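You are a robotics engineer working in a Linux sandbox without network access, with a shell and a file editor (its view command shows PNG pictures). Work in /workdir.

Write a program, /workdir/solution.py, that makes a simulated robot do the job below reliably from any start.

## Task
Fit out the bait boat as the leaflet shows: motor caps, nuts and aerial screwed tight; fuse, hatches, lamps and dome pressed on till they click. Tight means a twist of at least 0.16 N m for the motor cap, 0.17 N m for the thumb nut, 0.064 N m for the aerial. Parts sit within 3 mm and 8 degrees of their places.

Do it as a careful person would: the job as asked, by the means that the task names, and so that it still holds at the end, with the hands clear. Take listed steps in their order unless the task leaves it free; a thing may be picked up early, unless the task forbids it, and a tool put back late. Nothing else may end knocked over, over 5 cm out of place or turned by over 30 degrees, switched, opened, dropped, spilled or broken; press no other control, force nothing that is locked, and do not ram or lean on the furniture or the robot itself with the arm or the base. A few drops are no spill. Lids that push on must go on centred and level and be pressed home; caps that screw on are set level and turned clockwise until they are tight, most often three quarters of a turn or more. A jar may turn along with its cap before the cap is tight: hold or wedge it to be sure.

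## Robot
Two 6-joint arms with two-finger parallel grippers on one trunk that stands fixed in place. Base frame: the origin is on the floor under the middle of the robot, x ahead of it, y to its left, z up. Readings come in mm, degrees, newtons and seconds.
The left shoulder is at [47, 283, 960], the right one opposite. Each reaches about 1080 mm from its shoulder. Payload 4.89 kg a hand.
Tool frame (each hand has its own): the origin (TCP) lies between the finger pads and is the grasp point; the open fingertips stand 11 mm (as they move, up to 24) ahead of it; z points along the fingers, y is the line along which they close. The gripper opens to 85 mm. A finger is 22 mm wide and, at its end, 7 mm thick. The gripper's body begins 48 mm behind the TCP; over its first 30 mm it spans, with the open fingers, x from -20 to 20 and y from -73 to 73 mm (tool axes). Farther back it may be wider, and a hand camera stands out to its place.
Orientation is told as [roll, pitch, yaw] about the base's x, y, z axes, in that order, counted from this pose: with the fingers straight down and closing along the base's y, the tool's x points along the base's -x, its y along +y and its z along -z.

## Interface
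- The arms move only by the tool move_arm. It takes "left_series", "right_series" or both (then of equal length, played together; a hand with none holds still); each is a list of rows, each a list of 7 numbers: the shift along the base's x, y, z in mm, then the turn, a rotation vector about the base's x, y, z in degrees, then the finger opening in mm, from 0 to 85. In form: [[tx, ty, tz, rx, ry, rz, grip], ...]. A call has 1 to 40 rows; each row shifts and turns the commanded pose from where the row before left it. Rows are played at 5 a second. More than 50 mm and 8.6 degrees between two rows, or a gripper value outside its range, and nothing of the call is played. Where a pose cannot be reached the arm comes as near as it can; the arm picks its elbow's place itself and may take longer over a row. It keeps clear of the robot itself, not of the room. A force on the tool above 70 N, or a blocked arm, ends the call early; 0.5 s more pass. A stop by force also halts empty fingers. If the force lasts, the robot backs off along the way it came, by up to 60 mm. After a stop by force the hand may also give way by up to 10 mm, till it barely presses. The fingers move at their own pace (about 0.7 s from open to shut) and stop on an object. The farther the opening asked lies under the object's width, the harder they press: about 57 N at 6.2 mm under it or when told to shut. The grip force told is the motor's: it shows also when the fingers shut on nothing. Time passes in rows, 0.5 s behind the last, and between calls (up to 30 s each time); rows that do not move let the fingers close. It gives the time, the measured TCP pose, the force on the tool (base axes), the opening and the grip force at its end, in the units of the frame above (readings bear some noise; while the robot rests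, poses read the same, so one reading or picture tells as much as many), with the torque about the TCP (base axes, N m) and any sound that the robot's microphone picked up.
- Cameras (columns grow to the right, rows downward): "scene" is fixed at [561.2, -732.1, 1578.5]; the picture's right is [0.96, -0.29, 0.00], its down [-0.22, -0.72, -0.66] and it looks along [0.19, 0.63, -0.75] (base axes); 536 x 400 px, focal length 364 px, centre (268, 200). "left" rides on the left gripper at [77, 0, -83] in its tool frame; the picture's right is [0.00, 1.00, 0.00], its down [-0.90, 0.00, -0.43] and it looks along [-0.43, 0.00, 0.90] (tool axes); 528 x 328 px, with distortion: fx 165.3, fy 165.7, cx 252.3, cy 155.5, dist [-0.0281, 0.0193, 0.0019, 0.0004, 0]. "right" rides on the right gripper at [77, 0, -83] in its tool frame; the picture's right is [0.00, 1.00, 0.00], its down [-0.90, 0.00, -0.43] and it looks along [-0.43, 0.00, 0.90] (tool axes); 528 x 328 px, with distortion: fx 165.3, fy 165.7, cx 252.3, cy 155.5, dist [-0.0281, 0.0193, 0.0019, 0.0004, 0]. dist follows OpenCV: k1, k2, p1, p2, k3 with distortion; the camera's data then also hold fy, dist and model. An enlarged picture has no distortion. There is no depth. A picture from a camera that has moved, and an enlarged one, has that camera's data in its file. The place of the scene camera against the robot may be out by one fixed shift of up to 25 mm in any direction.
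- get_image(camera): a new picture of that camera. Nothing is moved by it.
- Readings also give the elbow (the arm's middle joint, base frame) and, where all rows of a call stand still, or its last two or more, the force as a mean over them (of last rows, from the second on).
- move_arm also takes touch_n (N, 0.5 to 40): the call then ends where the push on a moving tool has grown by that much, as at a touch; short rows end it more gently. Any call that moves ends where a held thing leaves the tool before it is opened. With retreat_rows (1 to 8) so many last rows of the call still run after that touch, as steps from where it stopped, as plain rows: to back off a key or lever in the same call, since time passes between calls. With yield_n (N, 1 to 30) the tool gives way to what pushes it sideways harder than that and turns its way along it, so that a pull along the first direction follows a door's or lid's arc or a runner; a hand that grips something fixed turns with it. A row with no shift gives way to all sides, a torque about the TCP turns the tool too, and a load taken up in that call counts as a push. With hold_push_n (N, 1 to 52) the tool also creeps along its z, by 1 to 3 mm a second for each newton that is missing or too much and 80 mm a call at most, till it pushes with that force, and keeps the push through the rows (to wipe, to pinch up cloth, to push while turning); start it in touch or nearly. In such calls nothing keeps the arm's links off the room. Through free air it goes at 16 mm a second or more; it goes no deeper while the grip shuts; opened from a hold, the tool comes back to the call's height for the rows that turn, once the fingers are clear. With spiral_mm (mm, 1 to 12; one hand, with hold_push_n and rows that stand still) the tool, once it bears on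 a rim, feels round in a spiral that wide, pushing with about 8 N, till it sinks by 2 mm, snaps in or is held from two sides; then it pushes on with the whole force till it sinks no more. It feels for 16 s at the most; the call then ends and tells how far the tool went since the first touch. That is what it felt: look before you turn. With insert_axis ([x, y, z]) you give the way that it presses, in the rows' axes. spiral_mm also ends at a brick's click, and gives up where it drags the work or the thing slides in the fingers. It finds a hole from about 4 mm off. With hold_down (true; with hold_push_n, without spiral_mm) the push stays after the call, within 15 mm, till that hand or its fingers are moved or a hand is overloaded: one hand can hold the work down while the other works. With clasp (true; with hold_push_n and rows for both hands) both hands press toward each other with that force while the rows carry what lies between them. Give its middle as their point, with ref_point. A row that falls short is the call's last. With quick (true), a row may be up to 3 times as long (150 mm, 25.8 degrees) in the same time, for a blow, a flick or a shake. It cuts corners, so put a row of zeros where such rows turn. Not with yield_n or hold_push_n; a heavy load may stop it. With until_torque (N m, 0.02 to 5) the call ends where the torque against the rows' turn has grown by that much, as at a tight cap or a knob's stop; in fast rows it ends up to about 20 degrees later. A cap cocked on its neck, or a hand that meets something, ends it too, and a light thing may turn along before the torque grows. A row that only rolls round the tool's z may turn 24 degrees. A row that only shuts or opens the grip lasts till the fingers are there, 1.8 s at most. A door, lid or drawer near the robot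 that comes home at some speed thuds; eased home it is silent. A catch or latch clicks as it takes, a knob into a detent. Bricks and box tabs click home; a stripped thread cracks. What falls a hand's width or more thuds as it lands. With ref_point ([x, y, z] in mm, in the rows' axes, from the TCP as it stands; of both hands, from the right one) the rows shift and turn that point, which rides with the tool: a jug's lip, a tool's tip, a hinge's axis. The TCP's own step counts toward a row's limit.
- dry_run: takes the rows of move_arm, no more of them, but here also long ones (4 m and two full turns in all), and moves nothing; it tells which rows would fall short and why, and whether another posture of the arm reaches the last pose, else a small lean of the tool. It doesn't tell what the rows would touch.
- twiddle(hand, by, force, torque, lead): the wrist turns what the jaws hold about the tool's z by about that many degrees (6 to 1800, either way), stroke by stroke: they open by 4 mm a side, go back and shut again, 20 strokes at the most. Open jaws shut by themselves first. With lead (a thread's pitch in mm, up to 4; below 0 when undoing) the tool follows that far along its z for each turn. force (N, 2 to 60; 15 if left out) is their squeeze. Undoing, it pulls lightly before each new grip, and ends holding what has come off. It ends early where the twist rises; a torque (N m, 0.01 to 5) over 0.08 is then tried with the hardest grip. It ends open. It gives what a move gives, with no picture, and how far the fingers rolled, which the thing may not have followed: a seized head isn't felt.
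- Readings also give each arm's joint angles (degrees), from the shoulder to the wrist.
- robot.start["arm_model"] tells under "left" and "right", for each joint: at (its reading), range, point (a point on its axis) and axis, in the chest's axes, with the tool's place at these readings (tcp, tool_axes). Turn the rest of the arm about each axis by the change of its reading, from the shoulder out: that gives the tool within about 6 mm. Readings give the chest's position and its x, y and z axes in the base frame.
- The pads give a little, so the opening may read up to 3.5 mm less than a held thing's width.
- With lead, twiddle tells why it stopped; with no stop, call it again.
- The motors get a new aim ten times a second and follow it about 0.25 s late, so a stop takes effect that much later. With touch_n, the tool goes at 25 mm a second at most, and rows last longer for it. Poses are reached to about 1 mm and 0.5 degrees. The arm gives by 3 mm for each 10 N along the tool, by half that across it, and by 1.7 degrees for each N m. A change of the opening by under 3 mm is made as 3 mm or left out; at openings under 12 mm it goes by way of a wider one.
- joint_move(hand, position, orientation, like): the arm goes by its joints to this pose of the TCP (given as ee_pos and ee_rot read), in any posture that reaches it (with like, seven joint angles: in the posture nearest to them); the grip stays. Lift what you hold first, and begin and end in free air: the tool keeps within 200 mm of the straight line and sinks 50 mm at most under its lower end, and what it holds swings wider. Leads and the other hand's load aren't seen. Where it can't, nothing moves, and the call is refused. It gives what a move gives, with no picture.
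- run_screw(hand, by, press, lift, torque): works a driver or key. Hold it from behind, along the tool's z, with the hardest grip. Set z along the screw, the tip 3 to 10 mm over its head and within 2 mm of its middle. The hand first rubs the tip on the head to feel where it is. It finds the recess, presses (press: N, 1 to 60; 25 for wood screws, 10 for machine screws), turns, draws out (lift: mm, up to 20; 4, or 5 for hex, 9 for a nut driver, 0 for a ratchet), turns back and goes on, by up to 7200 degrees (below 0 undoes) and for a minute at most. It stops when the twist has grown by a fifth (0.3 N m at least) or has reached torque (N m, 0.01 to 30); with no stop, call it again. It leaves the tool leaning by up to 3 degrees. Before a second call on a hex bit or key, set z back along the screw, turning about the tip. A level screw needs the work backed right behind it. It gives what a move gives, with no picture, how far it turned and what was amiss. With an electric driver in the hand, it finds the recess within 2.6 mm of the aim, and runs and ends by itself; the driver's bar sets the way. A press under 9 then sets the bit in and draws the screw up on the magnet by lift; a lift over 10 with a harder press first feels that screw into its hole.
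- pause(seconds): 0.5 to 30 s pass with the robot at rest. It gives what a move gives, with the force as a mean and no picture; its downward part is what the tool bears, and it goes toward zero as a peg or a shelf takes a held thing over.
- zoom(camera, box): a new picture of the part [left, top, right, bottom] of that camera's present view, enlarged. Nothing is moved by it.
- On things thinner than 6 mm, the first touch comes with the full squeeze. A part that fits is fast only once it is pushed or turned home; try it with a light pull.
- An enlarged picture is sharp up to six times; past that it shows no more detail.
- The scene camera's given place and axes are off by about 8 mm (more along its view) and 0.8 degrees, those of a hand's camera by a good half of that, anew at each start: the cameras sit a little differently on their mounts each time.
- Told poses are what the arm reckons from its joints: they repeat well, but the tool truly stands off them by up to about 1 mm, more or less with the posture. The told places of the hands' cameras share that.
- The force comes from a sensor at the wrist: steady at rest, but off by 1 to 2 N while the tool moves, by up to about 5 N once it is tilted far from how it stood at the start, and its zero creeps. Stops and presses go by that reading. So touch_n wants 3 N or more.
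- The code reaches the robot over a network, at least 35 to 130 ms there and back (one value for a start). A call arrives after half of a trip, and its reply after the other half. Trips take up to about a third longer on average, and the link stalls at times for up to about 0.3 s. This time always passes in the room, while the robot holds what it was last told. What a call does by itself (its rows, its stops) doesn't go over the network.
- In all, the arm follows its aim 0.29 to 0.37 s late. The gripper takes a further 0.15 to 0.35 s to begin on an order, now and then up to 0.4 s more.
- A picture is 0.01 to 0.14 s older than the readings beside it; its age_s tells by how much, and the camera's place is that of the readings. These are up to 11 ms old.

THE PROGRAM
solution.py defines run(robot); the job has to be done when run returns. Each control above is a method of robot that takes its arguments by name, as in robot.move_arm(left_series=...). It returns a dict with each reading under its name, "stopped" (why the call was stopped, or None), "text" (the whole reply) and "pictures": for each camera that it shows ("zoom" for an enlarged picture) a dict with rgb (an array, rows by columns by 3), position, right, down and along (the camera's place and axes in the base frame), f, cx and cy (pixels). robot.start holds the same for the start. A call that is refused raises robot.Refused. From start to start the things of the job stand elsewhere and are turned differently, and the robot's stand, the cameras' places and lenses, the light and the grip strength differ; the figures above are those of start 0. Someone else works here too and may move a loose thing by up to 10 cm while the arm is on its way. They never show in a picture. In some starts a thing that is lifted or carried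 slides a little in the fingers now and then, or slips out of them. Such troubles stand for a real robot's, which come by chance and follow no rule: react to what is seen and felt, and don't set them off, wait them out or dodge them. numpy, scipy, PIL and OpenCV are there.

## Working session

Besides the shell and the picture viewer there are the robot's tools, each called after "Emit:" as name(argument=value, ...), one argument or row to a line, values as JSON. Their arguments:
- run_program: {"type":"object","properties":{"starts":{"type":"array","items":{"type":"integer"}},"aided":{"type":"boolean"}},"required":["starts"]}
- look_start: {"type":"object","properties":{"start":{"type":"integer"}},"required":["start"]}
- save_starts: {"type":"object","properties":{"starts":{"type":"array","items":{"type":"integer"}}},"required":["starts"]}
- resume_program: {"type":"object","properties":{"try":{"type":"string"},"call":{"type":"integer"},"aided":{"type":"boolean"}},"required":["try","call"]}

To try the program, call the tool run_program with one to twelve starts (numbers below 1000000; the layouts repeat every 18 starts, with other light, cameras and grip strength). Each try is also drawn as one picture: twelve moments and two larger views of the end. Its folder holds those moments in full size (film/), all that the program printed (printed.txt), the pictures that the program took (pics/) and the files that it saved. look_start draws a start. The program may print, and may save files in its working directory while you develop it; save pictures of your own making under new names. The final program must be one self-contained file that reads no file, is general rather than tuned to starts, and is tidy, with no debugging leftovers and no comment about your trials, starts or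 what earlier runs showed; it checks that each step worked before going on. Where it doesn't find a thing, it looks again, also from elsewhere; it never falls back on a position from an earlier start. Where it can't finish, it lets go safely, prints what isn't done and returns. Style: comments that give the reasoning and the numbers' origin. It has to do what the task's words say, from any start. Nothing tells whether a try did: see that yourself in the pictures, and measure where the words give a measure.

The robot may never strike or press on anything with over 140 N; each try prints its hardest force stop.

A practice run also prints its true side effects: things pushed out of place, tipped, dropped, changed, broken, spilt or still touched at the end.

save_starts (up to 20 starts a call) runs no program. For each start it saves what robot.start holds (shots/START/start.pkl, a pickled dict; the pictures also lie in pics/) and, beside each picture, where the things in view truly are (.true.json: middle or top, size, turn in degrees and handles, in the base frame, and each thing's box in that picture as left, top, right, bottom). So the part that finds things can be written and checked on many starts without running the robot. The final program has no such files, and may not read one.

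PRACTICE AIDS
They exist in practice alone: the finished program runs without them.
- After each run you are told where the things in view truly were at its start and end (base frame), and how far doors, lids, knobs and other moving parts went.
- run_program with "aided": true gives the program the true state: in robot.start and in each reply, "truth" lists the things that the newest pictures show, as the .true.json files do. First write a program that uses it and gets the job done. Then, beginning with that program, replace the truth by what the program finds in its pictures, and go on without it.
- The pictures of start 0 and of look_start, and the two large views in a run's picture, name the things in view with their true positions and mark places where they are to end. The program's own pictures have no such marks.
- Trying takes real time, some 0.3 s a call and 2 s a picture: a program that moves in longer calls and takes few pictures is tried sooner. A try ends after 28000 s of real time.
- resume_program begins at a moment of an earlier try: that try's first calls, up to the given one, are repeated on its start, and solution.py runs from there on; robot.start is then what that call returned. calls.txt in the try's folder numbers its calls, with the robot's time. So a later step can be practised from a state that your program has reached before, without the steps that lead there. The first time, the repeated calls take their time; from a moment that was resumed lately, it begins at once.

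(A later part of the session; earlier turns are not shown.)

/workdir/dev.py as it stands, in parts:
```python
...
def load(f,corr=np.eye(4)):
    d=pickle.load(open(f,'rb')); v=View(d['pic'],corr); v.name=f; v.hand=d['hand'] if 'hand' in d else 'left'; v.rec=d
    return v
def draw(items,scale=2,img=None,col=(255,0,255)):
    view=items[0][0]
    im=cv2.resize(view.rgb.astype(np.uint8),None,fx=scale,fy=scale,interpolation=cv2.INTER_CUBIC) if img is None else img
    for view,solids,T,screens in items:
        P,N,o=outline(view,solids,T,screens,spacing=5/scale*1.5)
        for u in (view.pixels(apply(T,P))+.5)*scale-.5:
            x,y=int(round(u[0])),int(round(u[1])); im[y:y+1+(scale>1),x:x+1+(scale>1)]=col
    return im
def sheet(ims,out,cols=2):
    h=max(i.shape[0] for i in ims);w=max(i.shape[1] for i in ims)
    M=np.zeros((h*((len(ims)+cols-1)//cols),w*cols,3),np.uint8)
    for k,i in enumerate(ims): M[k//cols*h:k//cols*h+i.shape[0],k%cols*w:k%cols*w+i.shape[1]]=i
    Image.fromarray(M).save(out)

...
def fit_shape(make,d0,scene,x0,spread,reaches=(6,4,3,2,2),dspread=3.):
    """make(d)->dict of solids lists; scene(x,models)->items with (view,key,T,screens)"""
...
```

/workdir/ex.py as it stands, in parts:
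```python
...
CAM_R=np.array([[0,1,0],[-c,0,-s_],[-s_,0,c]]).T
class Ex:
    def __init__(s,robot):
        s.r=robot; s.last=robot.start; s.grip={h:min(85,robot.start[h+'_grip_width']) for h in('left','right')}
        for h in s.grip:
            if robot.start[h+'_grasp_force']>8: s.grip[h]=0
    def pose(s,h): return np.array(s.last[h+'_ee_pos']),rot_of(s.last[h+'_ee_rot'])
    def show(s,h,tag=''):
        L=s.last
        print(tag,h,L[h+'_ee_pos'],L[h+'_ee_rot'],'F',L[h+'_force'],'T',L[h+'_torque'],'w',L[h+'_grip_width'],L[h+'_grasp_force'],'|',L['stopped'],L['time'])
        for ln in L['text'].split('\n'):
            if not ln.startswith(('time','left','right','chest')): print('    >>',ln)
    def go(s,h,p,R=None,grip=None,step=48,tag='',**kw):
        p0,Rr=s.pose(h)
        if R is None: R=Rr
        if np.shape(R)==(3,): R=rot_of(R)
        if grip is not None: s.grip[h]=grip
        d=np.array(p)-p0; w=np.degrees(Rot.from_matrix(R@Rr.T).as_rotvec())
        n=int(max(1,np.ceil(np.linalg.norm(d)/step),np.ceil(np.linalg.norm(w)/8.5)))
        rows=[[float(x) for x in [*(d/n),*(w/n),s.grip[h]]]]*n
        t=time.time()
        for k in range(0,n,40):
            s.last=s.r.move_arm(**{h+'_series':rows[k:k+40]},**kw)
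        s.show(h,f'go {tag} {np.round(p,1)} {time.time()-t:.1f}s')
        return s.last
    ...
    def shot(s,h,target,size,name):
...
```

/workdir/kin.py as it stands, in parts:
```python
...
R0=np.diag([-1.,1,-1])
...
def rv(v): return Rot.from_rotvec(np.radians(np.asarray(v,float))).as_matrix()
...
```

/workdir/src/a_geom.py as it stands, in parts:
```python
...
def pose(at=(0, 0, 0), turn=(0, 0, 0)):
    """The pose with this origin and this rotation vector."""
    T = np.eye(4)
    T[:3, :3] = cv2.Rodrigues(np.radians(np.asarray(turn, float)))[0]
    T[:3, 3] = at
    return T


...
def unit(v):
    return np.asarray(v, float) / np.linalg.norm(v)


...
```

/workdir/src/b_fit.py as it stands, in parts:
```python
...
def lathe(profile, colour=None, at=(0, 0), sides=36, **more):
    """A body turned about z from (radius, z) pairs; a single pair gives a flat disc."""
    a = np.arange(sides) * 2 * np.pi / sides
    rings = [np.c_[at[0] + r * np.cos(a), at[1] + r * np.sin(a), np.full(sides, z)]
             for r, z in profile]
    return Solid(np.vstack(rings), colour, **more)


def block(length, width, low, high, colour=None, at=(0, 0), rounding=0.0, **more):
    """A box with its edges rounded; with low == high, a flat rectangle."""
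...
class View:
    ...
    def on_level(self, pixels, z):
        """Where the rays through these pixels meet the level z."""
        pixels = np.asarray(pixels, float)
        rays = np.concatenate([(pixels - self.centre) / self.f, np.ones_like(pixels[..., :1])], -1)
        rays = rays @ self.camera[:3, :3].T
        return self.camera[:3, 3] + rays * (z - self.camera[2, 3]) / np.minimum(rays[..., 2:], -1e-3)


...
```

View /workdir/v/a.png

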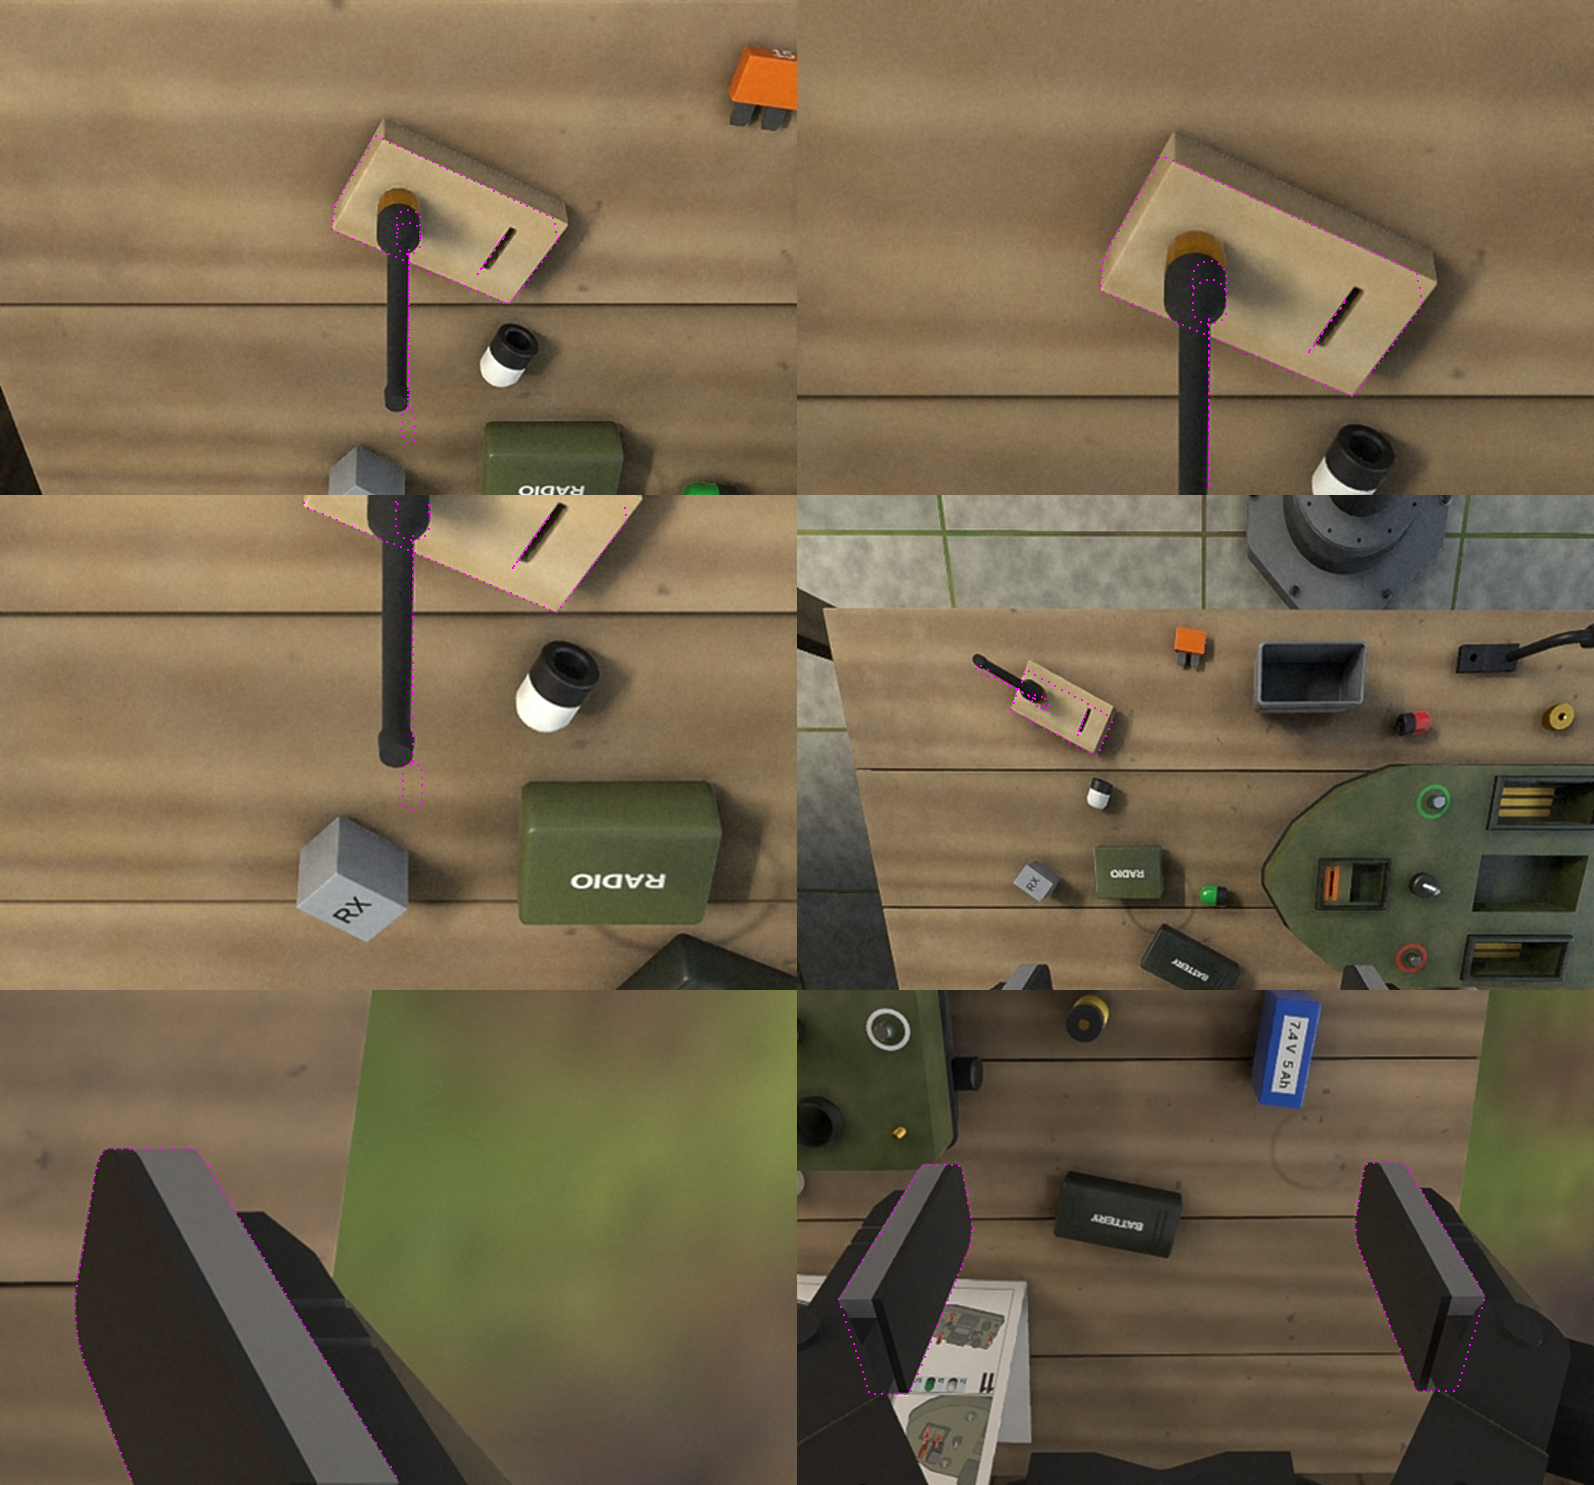

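```bash
cd /workdir; cat > t4.py <<'E'
exec(open('dev.py').read())
CL,CR,H=pickle.load(open('cal3.pkl','rb')); C={'left':CL,'right':CR}
V=[load(f'runs/{n}.pkl',CR) for n in ['006_start1/aer1','006_start1/aer2','006_start1/aer3','006_start1/white0','006_start1/white1','007_start1/right_s0']]
def tri(obs):
    A=0;b=0
    for v,u in obs:
        c=v.camera[:3,3]; d=unit(v.on_level(np.array(u),700)-c); M=np.eye(3)-np.outer(d,d); A=A+M;b=b+M@c
    return np.linalg.solve(A,b)
k=1.51
print('tip',tri([(V[2],(396/k,(756-495)/k)),(V[5],((977-797)/k,(659-495)/k)),(V[4],(66,164))]))
print('corner',tri([(V[1],((1353-797)/k,395/k)),(V[5],((1101-797)/k,(755-495)/k))]))
print('corner',tri([(V[1],((1436-797)/k,281/k)),(V[5],((1116-797)/k,(707-495)/k))]))
def mk(d):
    at=(d['ax'],0); h=d['h']
    return {'p':[block(d['l'],d['w'],0,h,rounding=.5),block(d['l']-.5,d['w']-.5,h,h),block(d['sw'],d['sl'],h+.01,h+.01,at=(d['sx'],0)),
      lathe([(d['r0'],h),(d['r0'],h+d['z0'])],at=at),lathe([(d['r1'],h+d['z0']),(d['r1'],h+d['z1']),(d['r2'],h+d['z1']+4)],at=at),lathe([(d['r2'],h+d['z1']),(d['r2'],h+d['z2'])],at=at),lathe([(d['r3'],h+d['z2']),(d['r3'],h+d['z3']-1),(d['r3']-.7,h+d['z3'])],at=at)]}
def scene(x,M): return [(v,'p',inv(v.camera)@pose((554.5+x[0],-469+x[1],740.4),(0,0,62.3+x[2])),()) for v in V]
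d0=dict(l=90,w=50,h=15,sw=3,sl=23,sx=22,ax=-22,r0=8.5,z0=10,r1=9,z1=26,r2=4,z2=110,r3=4.5,z3=118)
d,x=fit_shape(mk,d0,scene,np.zeros(3),[4,4,4],reaches=(7,7,5,5,3,2,2),dspread=6); print(x)
sheet([draw([(it[0],mk(d)['p'],it[2],())],1.51) for it in scene(x,None)[1:]][:3]+[draw([(it[0],mk(d)['p'],it[2],())],1.51) for it in scene(x,None)[5:]],'v/a.png',2)
E
time python3 t4.py
```

```text
tip [ 541.44 -490.79  878.93]
corner [ 598.55 -436.58  752.15]
corner [ 552.71 -416.45  754.89]
share 0.9184173 med 0.2397664848780222
l=90.39(0.16), w=50.32(0.13), h=16.72(0.22), sw=0.00(0.28), sl=23.00(6.00), sx=23.22(0.16), ax=-24.79(0.10), r0=8.43(0.23), z0=12.41(0.62), r1=8.91(0.20), z1=24.32(0.67), r2=3.89(0.06), z2=110.55(0.66), r3=4.20(0.13), z3=121.28(0.31)
[-0.94 -0.16  0.25]
real	0m1.935s
user	0m2.732s
sys	0m0.063s
```

View /workdir/v/a.png

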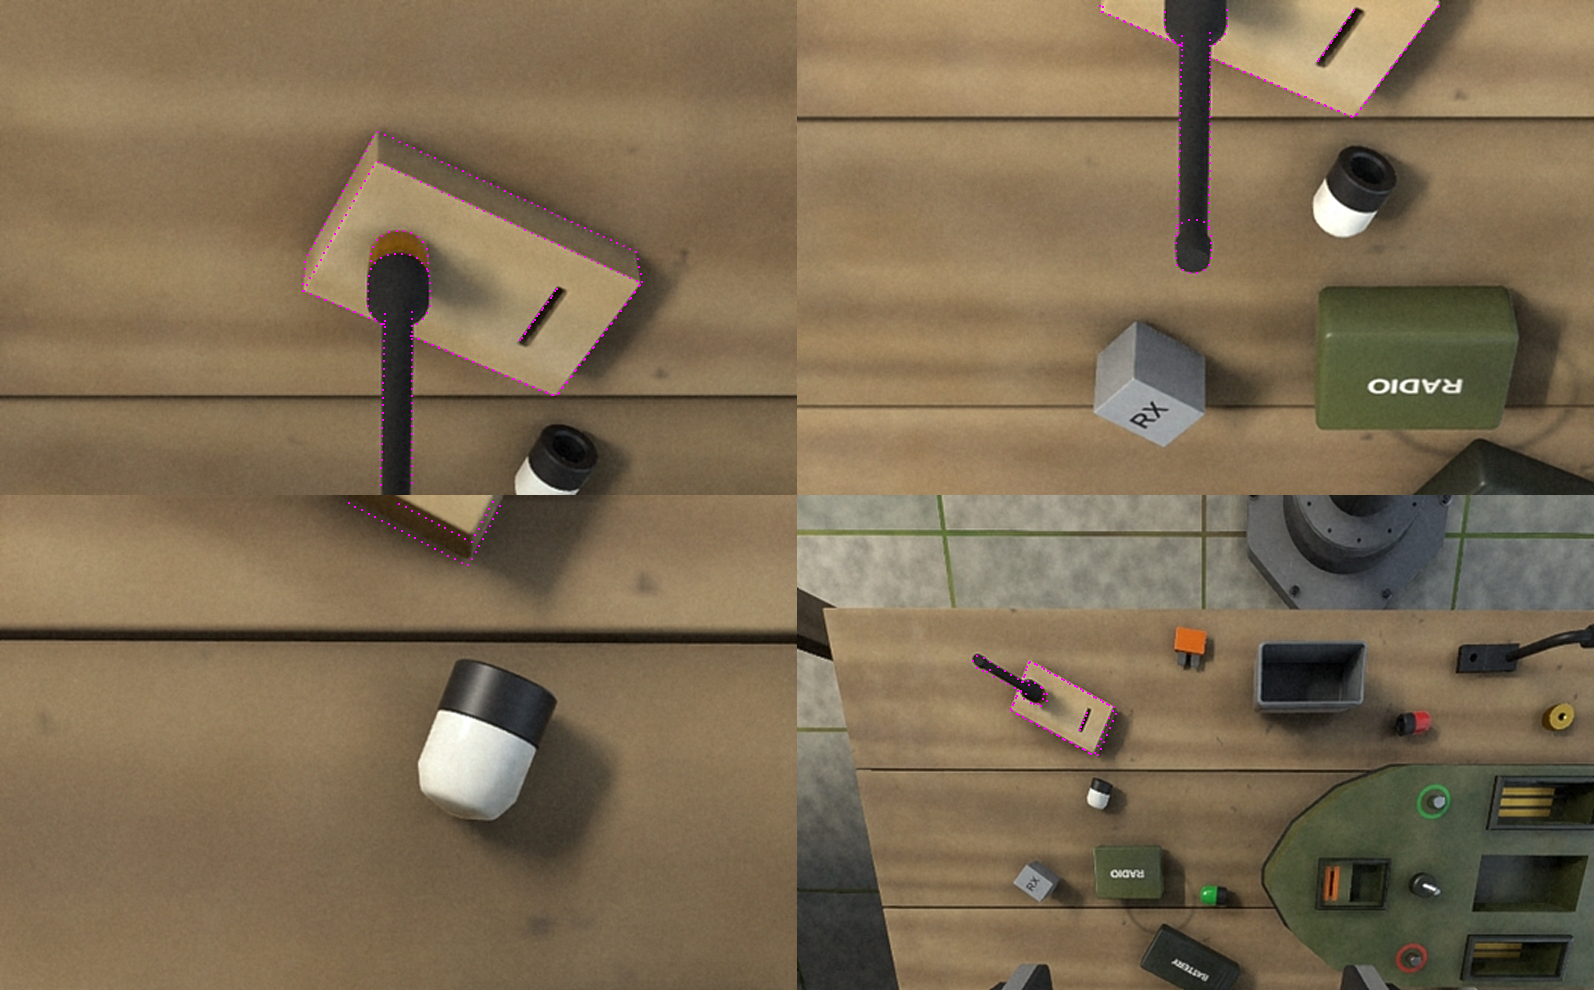

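```bash
cd /workdir; python3 - <<'E'
s=open('ex.py').read()
s=s.replace("print(tag,h,L[h+'_ee_pos']","log(tag,h,L[h+'_ee_pos']").replace("print('    >>',ln)","log('    >>',ln)").replace("class Ex:","def log(*a):\n    with open('log.txt','a') as f: print(*a,file=f)\nclass Ex:")
s=s.replace("not ln.startswith(('time','left','right','chest'))","not ln.startswith(('time','left_','right_','chest','left joints','right joints'))")
s=s.replace("f'go {tag} {np.round(p,1)} {time.time()-t:.1f}s'","f'{tag} {np.round(p,1)}'")
s+='''
def tip(w): return 11.4+np.sqrt(57**2-(w/2-5.6)**2)-43.4
def hull(X,Y,z=0): return np.array([714.4+Y,-25.7-X,832.4+z])
def yawR(a,t=0): return rv([0,0,a])@rv([0,t,0])@R0
def setgrip(e,h,w):
    e.grip[h]=w; e.last=e.r.move_arm(**{h+'_series':[[0,0,0,0,0,0,w]]}); e.show(h,'grip')
def inhand(e,h,name,size=110):
    p,R=e.pose(h); e.shot(h,p+R[:,2]*20,size,name)
def pick(e,h,p,R,w,name,opening=None,squeeze=0,high=940):
    p=np.array(p,float)
    e.go(h,[p[0],p[1],high],R,grip=opening or min(85,w+16),tag='over '+name)
    e.go(h,p+[0,0,15],R); e.go(h,p,R,step=10)
    setgrip(e,h,squeeze)
    e.go(h,[p[0],p[1],high],R,tag='lift'); inhand(e,h,name+'_held')
def lower(e,h,p,R,name,above=25,beyond=6,touch=8,high=940):
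    p=np.array(p,float)
    e.go(h,[p[0],p[1],max(high,p[2]+above)],R,tag='over seat'); e.go(h,p+[0,0,above],R); inhand(e,h,name+'_hover')
    e.go(h,p-[0,0,beyond],R,step=5,touch_n=touch,tag='touch')
def push(e,h,n,rows=10,**kw):
    e.last=e.r.move_arm(**{h+'_series':[[0,0,0,0,0,0,e.grip[h]]]*rows},hold_push_n=n,**kw); e.show(h,f'push {n} {kw}')
def leave(e,h,w,name,target,high=940):
    setgrip(e,h,w); p,R=e.pose(h); e.go(h,[p[0],p[1],max(high,p[2]+50)],R); e.shot(h,target,150,name+'_done')
'''
open('ex.py','w').write(s)
E
cat > solution.py <<'E'
import sys; sys.path.insert(0,'/workdir')
from ex import *
def twid(e,h,**kw):
    e.last=e.r.twiddle(hand=h,**kw); e.show(h,f'twiddle {kw}')
def A(e):
    h='left'; e.go('right',[480,-420,1100]); R=yawR(0)
    pick(e,h,[720.8,269.6,795.4-12+tip(28)],R,28,'motor')
    lower(e,h,hull(-110,-66,25-12+tip(28)),R,'motor',above=45); leave(e,h,40,'motor',hull(-110,-66,10))
    pick(e,h,[538.2,259.4,740.4+10+tip(46)],R,46,'cap')
    lower(e,h,hull(-110,-66,10+tip(46)),R,'cap',touch=6)
    for k in range(2): twid(e,h,by=720,force=20,torque=0.22,lead=3)
    leave(e,h,60,'cap',hull(-110,-66,10))
    pick(e,h,[649,253,792.4-12+tip(34)],yawR(-93),34,'bat')
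    lower(e,h,hull(0,-73,22-12+tip(34)),yawR(-90),'bat',above=45); leave(e,h,46,'bat',hull(0,-73,10))
    pick(e,h,[904.1,287.4,740.4+7+tip(54)],yawR(-103.1),54,'hatch',high=900)
    lower(e,h,hull(0,-73,7+tip(54)),yawR(-90),'hatch',above=30,high=900)
    for n in (15,25,35,48): push(e,h,n)
    leave(e,h,66,'hatch',hull(0,-73,10))
def B(e):
    h='right'; e.go('left',[480,420,1100])
    # fuse: top points to heading 172; grip the body with the tool leaning towards the blades
    u=np.array([np.cos(np.radians(172)),np.sin(np.radians(172)),0]); c=np.array([497.5,-342.1,744.9])
    R=yawR(-8,-45); g=c+u*9
    p=g-R[:,2]*(tip(29)-7)+np.array([0,0,6]); off=R.T@(c-p); log('off',off)
    pick(e,h,p,R,29,'fuse',opening=42)
    R2=yawR(90,45); C=hull(184,0,4)
    lower(e,h,C-R2@off,R2,'fuse',above=22)
    for n in (15,25,35): push(e,h,n,insert_axis=[0,0,-1])
    leave(e,h,38,'fuse',hull(184,0,10))
    pick(e,h,[728.5,-509.8,772.4-12+tip(34)],yawR(-38.3),34,'rx')
    lower(e,h,hull(152,0,20-12+tip(34)),yawR(90),'rx',above=25); leave(e,h,42,'rx',hull(152,0,10))
    pick(e,h,[718.8,-409.3,740.4+7+tip(56)],yawR(90.3),56,'bow')
    lower(e,h,hull(165,0,7+tip(56)),yawR(90),'bow',above=30)
    for n in (15,25,35,48): push(e,h,n)
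    leave(e,h,68,'bow',hull(165,0,10))
    pick(e,h,[530.3,-231.2,796.4-14+tip(52)],yawR(90.4),52,'hopper')
    lower(e,h,hull(0,0,20-14+tip(52)),yawR(90),'hopper',above=45); leave(e,h,64,'hopper',hull(0,0,10))
def C(e):
    h='left'; e.go('right',[480,-420,1100])
    pick(e,h,[502.4,39.8,740.4+66-10+tip(18)],yawR(-88.6),18,'handle',high=980)
    lower(e,h,hull(0,0,12+66-10+tip(18)),yawR(-90),'handle',above=30,high=980); leave(e,h,40,'handle',hull(-102,0,10),high=990)
    pick(e,h,[558.4,34.7,740.4+2+tip(25)],yawR(0),25,'nut',high=990)
    lower(e,h,hull(-102,0,20+2+tip(25)),yawR(0),'nut',above=20,touch=5,high=990)
    for k in range(3): twid(e,h,by=720,force=20,torque=0.22,lead=1.5)
    leave(e,h,40,'nut',hull(-102,0,20),high=990)
def D(e):
    h='right'; e.go('left',[480,420,1100])
    a=98.5; u=np.array([np.cos(np.radians(a)),np.sin(np.radians(a)),0]); c=np.array([565.3,-113.7,751.2])
    R=yawR(a,45); g=c+u*3
    p=g-R[:,2]*(tip(21)-8)+np.array([0,0,1.5]); off=R.T@(c-p); log('off',off)
    pick(e,h,p,R,21,'lamp',opening=34)
    R2=yawR(45,-45-2); C=hull(100,74,14.5)
    lower(e,h,C-R2@off,R2,'lamp',above=20)
    for n in (12,20,30): push(e,h,n,insert_axis=[0,0,-1])
    leave(e,h,34,'lamp',hull(100,74,10))
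    pick(e,h,[542.1,-491.1,877.7-35+tip(8)],yawR(0),8,'aerial',high=960)
    lower(e,h,[560,-20+80,740.4+121.3-35+tip(8)],yawR(0),'aerial',above=20,touch=4,high=1000); leave(e,h,30,'aerial',[560,60,800],high=1000)
    e.go('right',[480,-420,1100]); h='left'
    pick(e,h,[560,60,740.4+121.3-35+tip(8)],yawR(0),8,'aerial2',high=1000)
    lower(e,h,hull(-168,74,121.3-35+tip(8)),yawR(0),'aerial2',above=20,touch=4,high=1000)
    for k in range(2): twid(e,h,by=720,force=20,torque=0.09,lead=1)
    leave(e,h,30,'aerial2',hull(-168,74,30),high=1000)
    pick(e,h,[873.6,-13.6,740.4+3+tip(38)],yawR(-90,0),38,'dome',high=860) if 0 else None
def run(robot):
    e=Ex(robot); x=robot.start['left_ee_pos'][0]
    {543.6:A,613.8:B,637.9:C}.get(x,D)(e)
E
```

```text
(no output)
```

Emit:
run_program(
  starts=[1,19,37,55],
)

```text
start 1: the program ran to its end; ended at 93 s after 59 calls; force stops 0; side effects: none; picture: runs/008_start1/film.png
truly, at the start (base frame, mm): drive motor middle [721.0, 270.0, 767.0], turned -104.0 degrees; battery pack middle [649.0, 253.0, 766.0], turned -93.0 degrees; drive motor middle [531.0, 382.0, 767.0], turned 22.0 degrees; battery pack middle [746.0, 425.0, 766.0], turned -7.0 degrees; receiver middle [729.0, -510.0, 756.0], turned 142.0 degrees; bait hopper middle [531.0, -231.0, 768.0], turned 90.0 degrees; carry handle middle [503.0, 40.0, 777.0], turned -89.0 degrees; motor cap middle [539.0, 260.0, 754.0], turned -109.0 degrees; battery hatch middle [904.0, 288.0, 752.0], turned -103.0 degrees; thumb nut middle [946.0, -285.0, 745.0], turned 78.0 degrees; motor cap middle [608.0, 355.0, 754.0], turned 16.0 degrees; battery hatch middle [830.0, -342.0, 752.0], turned -120.0 degrees; thumb nut middle [559.0, 35.0,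 745.0], turned 65.0 degrees; fuse middle [497.0, -342.0, 744.0], turned -8.0 degrees; bow hatch middle [719.0, -410.0, 753.0], turned -90.0 degrees; red lamp middle [565.0, -114.0, 751.0], turned 99.0 degrees
truly, at the end (base frame, mm): drive motor middle [649.0, 84.0, 829.0], turned -105.0 degrees; battery pack middle [641.0, -25.0, 826.0], turned -90.0 degrees; drive motor middle [531.0, 382.0, 767.0], turned 22.0 degrees; battery pack middle [746.0, 425.0, 766.0], turned -7.0 degrees; receiver middle [729.0, -510.0, 756.0], turned 142.0 degrees; bait hopper middle [531.0, -231.0, 768.0], turned 90.0 degrees; carry handle middle [503.0, 40.0, 777.0], turned -89.0 degrees; motor cap middle [540.0, 327.0, 754.0], turned -107.0 degrees; battery hatch middle [642.0, -25.0, 845.0], turned -90.0 degrees; thumb nut middle [946.0, -285.0, 745.0], turned 78.0 degrees; motor cap middle [608.0, 355.0, 754.0], turned 16.0 degrees; battery hatch middle [830.0, -342.0, 752.0], turned -120.0 degrees; thumb nut middle [559.0, 35.0, 745.0], turned 65.0 degrees; fuse middle [497.0, -342.0, 744.0], turned -8.0 degrees; bow hatch middle [719.0, -410.0, 753.0], turned -90.0 degrees; red lamp middle [565.0, -114.0, 751.0], turned 99.0 degrees

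start 19: the program ran to its end; ended at 94 s after 60 calls; force stops 0; side effects: none; picture: runs/008_start19/film.png
truly, at the start (base frame, mm): drive motor middle [721.0, 270.0, 767.0], turned -104.0 degrees; battery pack middle [649.0, 253.0, 766.0], turned -93.0 degrees; drive motor middle [531.0, 382.0, 767.0], turned 22.0 degrees; battery pack middle [746.0, 425.0, 766.0], turned -7.0 degrees; receiver middle [729.0, -510.0, 756.0], turned 142.0 degrees; bait hopper middle [531.0, -231.0, 768.0], turned 90.0 degrees; carry handle middle [503.0, 40.0, 777.0], turned -89.0 degrees; motor cap middle [539.0, 260.0, 754.0], turned -109.0 degrees; battery hatch middle [904.0, 288.0, 752.0], turned -103.0 degrees; thumb nut middle [946.0, -285.0, 745.0], turned 78.0 degrees; motor cap middle [608.0, 355.0, 754.0], turned 16.0 degrees; battery hatch middle [830.0, -342.0, 752.0], turned -120.0 degrees; thumb nut middle [559.0, 35.0, 745.0], turned 65.0 degrees; fuse middle [497.0, -342.0, 744.0], turned -8.0 degrees; bow hatch middle [719.0, -410.0, 753.0], turned -90.0 degrees; red lamp middle [565.0, -114.0, 751.0], turned 99.0 degrees
truly, at the end (base frame, mm): drive motor middle [721.0, 270.0, 767.0], turned -104.0 degrees; battery pack middle [649.0, 253.0, 766.0], turned -93.0 degrees; drive motor middle [531.0, 382.0, 767.0], turned 22.0 degrees; battery pack middle [746.0, 425.0, 766.0], turned -7.0 degrees; receiver middle [712.0, -186.0, 840.0], turned -90.0 degrees; bait hopper middle [715.0, -32.0, 842.0], turned 90.0 degrees; carry handle middle [503.0, 40.0, 777.0], turned -89.0 degrees; motor cap middle [539.0, 260.0, 754.0], turned -109.0 degrees; battery hatch middle [904.0, 288.0, 752.0], turned -103.0 degrees; thumb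 nut middle [946.0, -285.0, 745.0], turned 78.0 degrees; motor cap middle [608.0, 355.0, 754.0], turned 16.0 degrees; battery hatch middle [830.0, -342.0, 752.0], turned -120.0 degrees; thumb nut middle [559.0, 35.0, 745.0], turned 65.0 degrees; fuse middle [507.0, -325.0, 744.0], turned -34.0 degrees; bow hatch middle [713.0, -183.0, 848.0], turned -91.0 degrees; red lamp middle [565.0, -114.0, 751.0], turned 99.0 degrees

start 37: the program ran to its end; ended at 154 s after 30 calls; force stops 0; side effects: none; picture: runs/008_start37/film.png
truly, at the start (base frame, mm): drive motor middle [721.0, 270.0, 767.0], turned -104.0 degrees; battery pack middle [649.0, 253.0, 766.0], turned -93.0 degrees; drive motor middle [531.0, 382.0, 767.0], turned 22.0 degrees; battery pack middle [746.0, 425.0, 766.0], turned -7.0 degrees; receiver middle [729.0, -510.0, 756.0], turned 142.0 degrees; bait hopper middle [531.0, -231.0, 768.0], turned 90.0 degrees; carry handle middle [503.0, 40.0, 777.0], turned -89.0 degrees; motor cap middle [539.0, 260.0, 754.0], turned -109.0 degrees; battery hatch middle [904.0, 288.0, 752.0], turned -103.0 degrees; thumb nut middle [946.0, -285.0, 745.0], turned 78.0 degrees; motor cap middle [608.0, 355.0, 754.0], turned 16.0 degrees; battery hatch middle [830.0, -342.0, 752.0], turned -120.0 degrees; thumb nut middle [559.0, 35.0, 745.0], turned 65.0 degrees; fuse middle [497.0, -342.0, 744.0], turned -8.0 degrees; bow hatch middle [719.0, -410.0, 753.0], turned -90.0 degrees; red lamp middle [565.0, -114.0, 751.0], turned 99.0 degrees
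truly, at the end (base frame, mm): drive motor middle [721.0, 270.0, 767.0], turned -104.0 degrees; battery pack middle [649.0, 253.0, 766.0], turned -93.0 degrees; drive motor middle [531.0, 382.0, 767.0], turned 22.0 degrees; battery pack middle [746.0, 425.0, 766.0], turned -7.0 degrees; receiver middle [729.0, -510.0, 756.0], turned 142.0 degrees; bait hopper middle [531.0, -231.0, 768.0], turned 90.0 degrees; carry handle middle [717.0, -25.0, 882.0], turned -91.0 degrees; motor cap middle [539.0, 260.0, 754.0], turned -109.0 degrees; battery hatch middle [904.0, 288.0, 752.0], turned -103.0 degrees; thumb nut middle [946.0, -285.0, 745.0], turned 78.0 degrees; motor cap middle [608.0, 355.0, 754.0], turned 16.0 degrees; battery hatch middle [830.0, -342.0, 752.0], turned -120.0 degrees; thumb nut middle [717.0, 77.0, 860.0], turned -97.0 degrees; fuse middle [497.0, -342.0, 744.0], turned -8.0 degrees; bow hatch middle [719.0, -410.0, 753.0], turned -90.0 degrees; red lamp middle [565.0, -114.0, 751.0], turned 99.0 degrees

start 55: the program ran to its end; ended at 158 s after 46 calls; force stops 2, the hardest at 70 N; side effects: none; picture: runs/008_start55/film.png
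truly, at the start (base frame, mm): drive motor middle [721.0, 270.0, 767.0], turned -104.0 degrees; battery pack middle [649.0, 253.0, 766.0], turned -93.0 degrees; drive motor middle [531.0, 382.0, 767.0], turned 22.0 degrees; battery pack middle [746.0, 425.0, 766.0], turned -7.0 degrees; receiver middle [729.0, -510.0, 756.0], turned 142.0 degrees; bait hopper middle [531.0, -231.0, 768.0], turned 90.0 degrees; carry handle middle [503.0, 40.0, 777.0], turned -89.0 degrees; motor cap middle [539.0, 260.0, 754.0], turned -109.0 degrees; battery hatch middle [904.0, 288.0, 752.0], turned -103.0 degrees; thumb nut middle [946.0, -285.0, 745.0], turned 78.0 degrees; motor cap middle [608.0, 355.0, 754.0], turned 16.0 degrees; battery hatch middle [830.0, -342.0, 752.0], turned -120.0 degrees; thumb nut middle [559.0, 35.0, 745.0], turned 65.0 degrees; fuse middle [497.0, -342.0, 744.0], turned -8.0 degrees; bow hatch middle [719.0, -410.0, 753.0], turned -90.0 degrees; red lamp middle [565.0, -114.0, 751.0], turned 99.0 degrees
truly, at the end (base frame, mm): drive motor middle [721.0, 270.0, 767.0], turned -104.0 degrees; battery pack middle [649.0, 253.0, 766.0], turned -93.0 degrees; drive motor middle [531.0, 382.0, 767.0], turned 22.0 degrees; battery pack middle [746.0, 425.0, 766.0], turned -7.0 degrees; receiver middle [729.0, -510.0, 756.0], turned 142.0 degrees; bait hopper middle [531.0, -231.0, 768.0], turned 90.0 degrees; carry handle middle [503.0, 40.0, 777.0], turned -89.0 degrees; motor cap middle [539.0, 260.0, 754.0], turned -109.0 degrees; battery hatch middle [904.0, 288.0, 752.0], turned -103.0 degrees; thumb nut middle [946.0, -285.0, 745.0], turned 78.0 degrees; motor cap middle [608.0, 355.0, 754.0], turned 16.0 degrees; battery hatch middle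 [830.0, -342.0, 752.0], turned -120.0 degrees; thumb nut middle [559.0, 35.0, 745.0], turned 65.0 degrees; fuse middle [497.0, -342.0, 744.0], turned -8.0 degrees; bow hatch middle [719.0, -410.0, 753.0], turned -90.0 degrees; red lamp middle [565.0, -114.0, 751.0], turned 99.0 degrees
```

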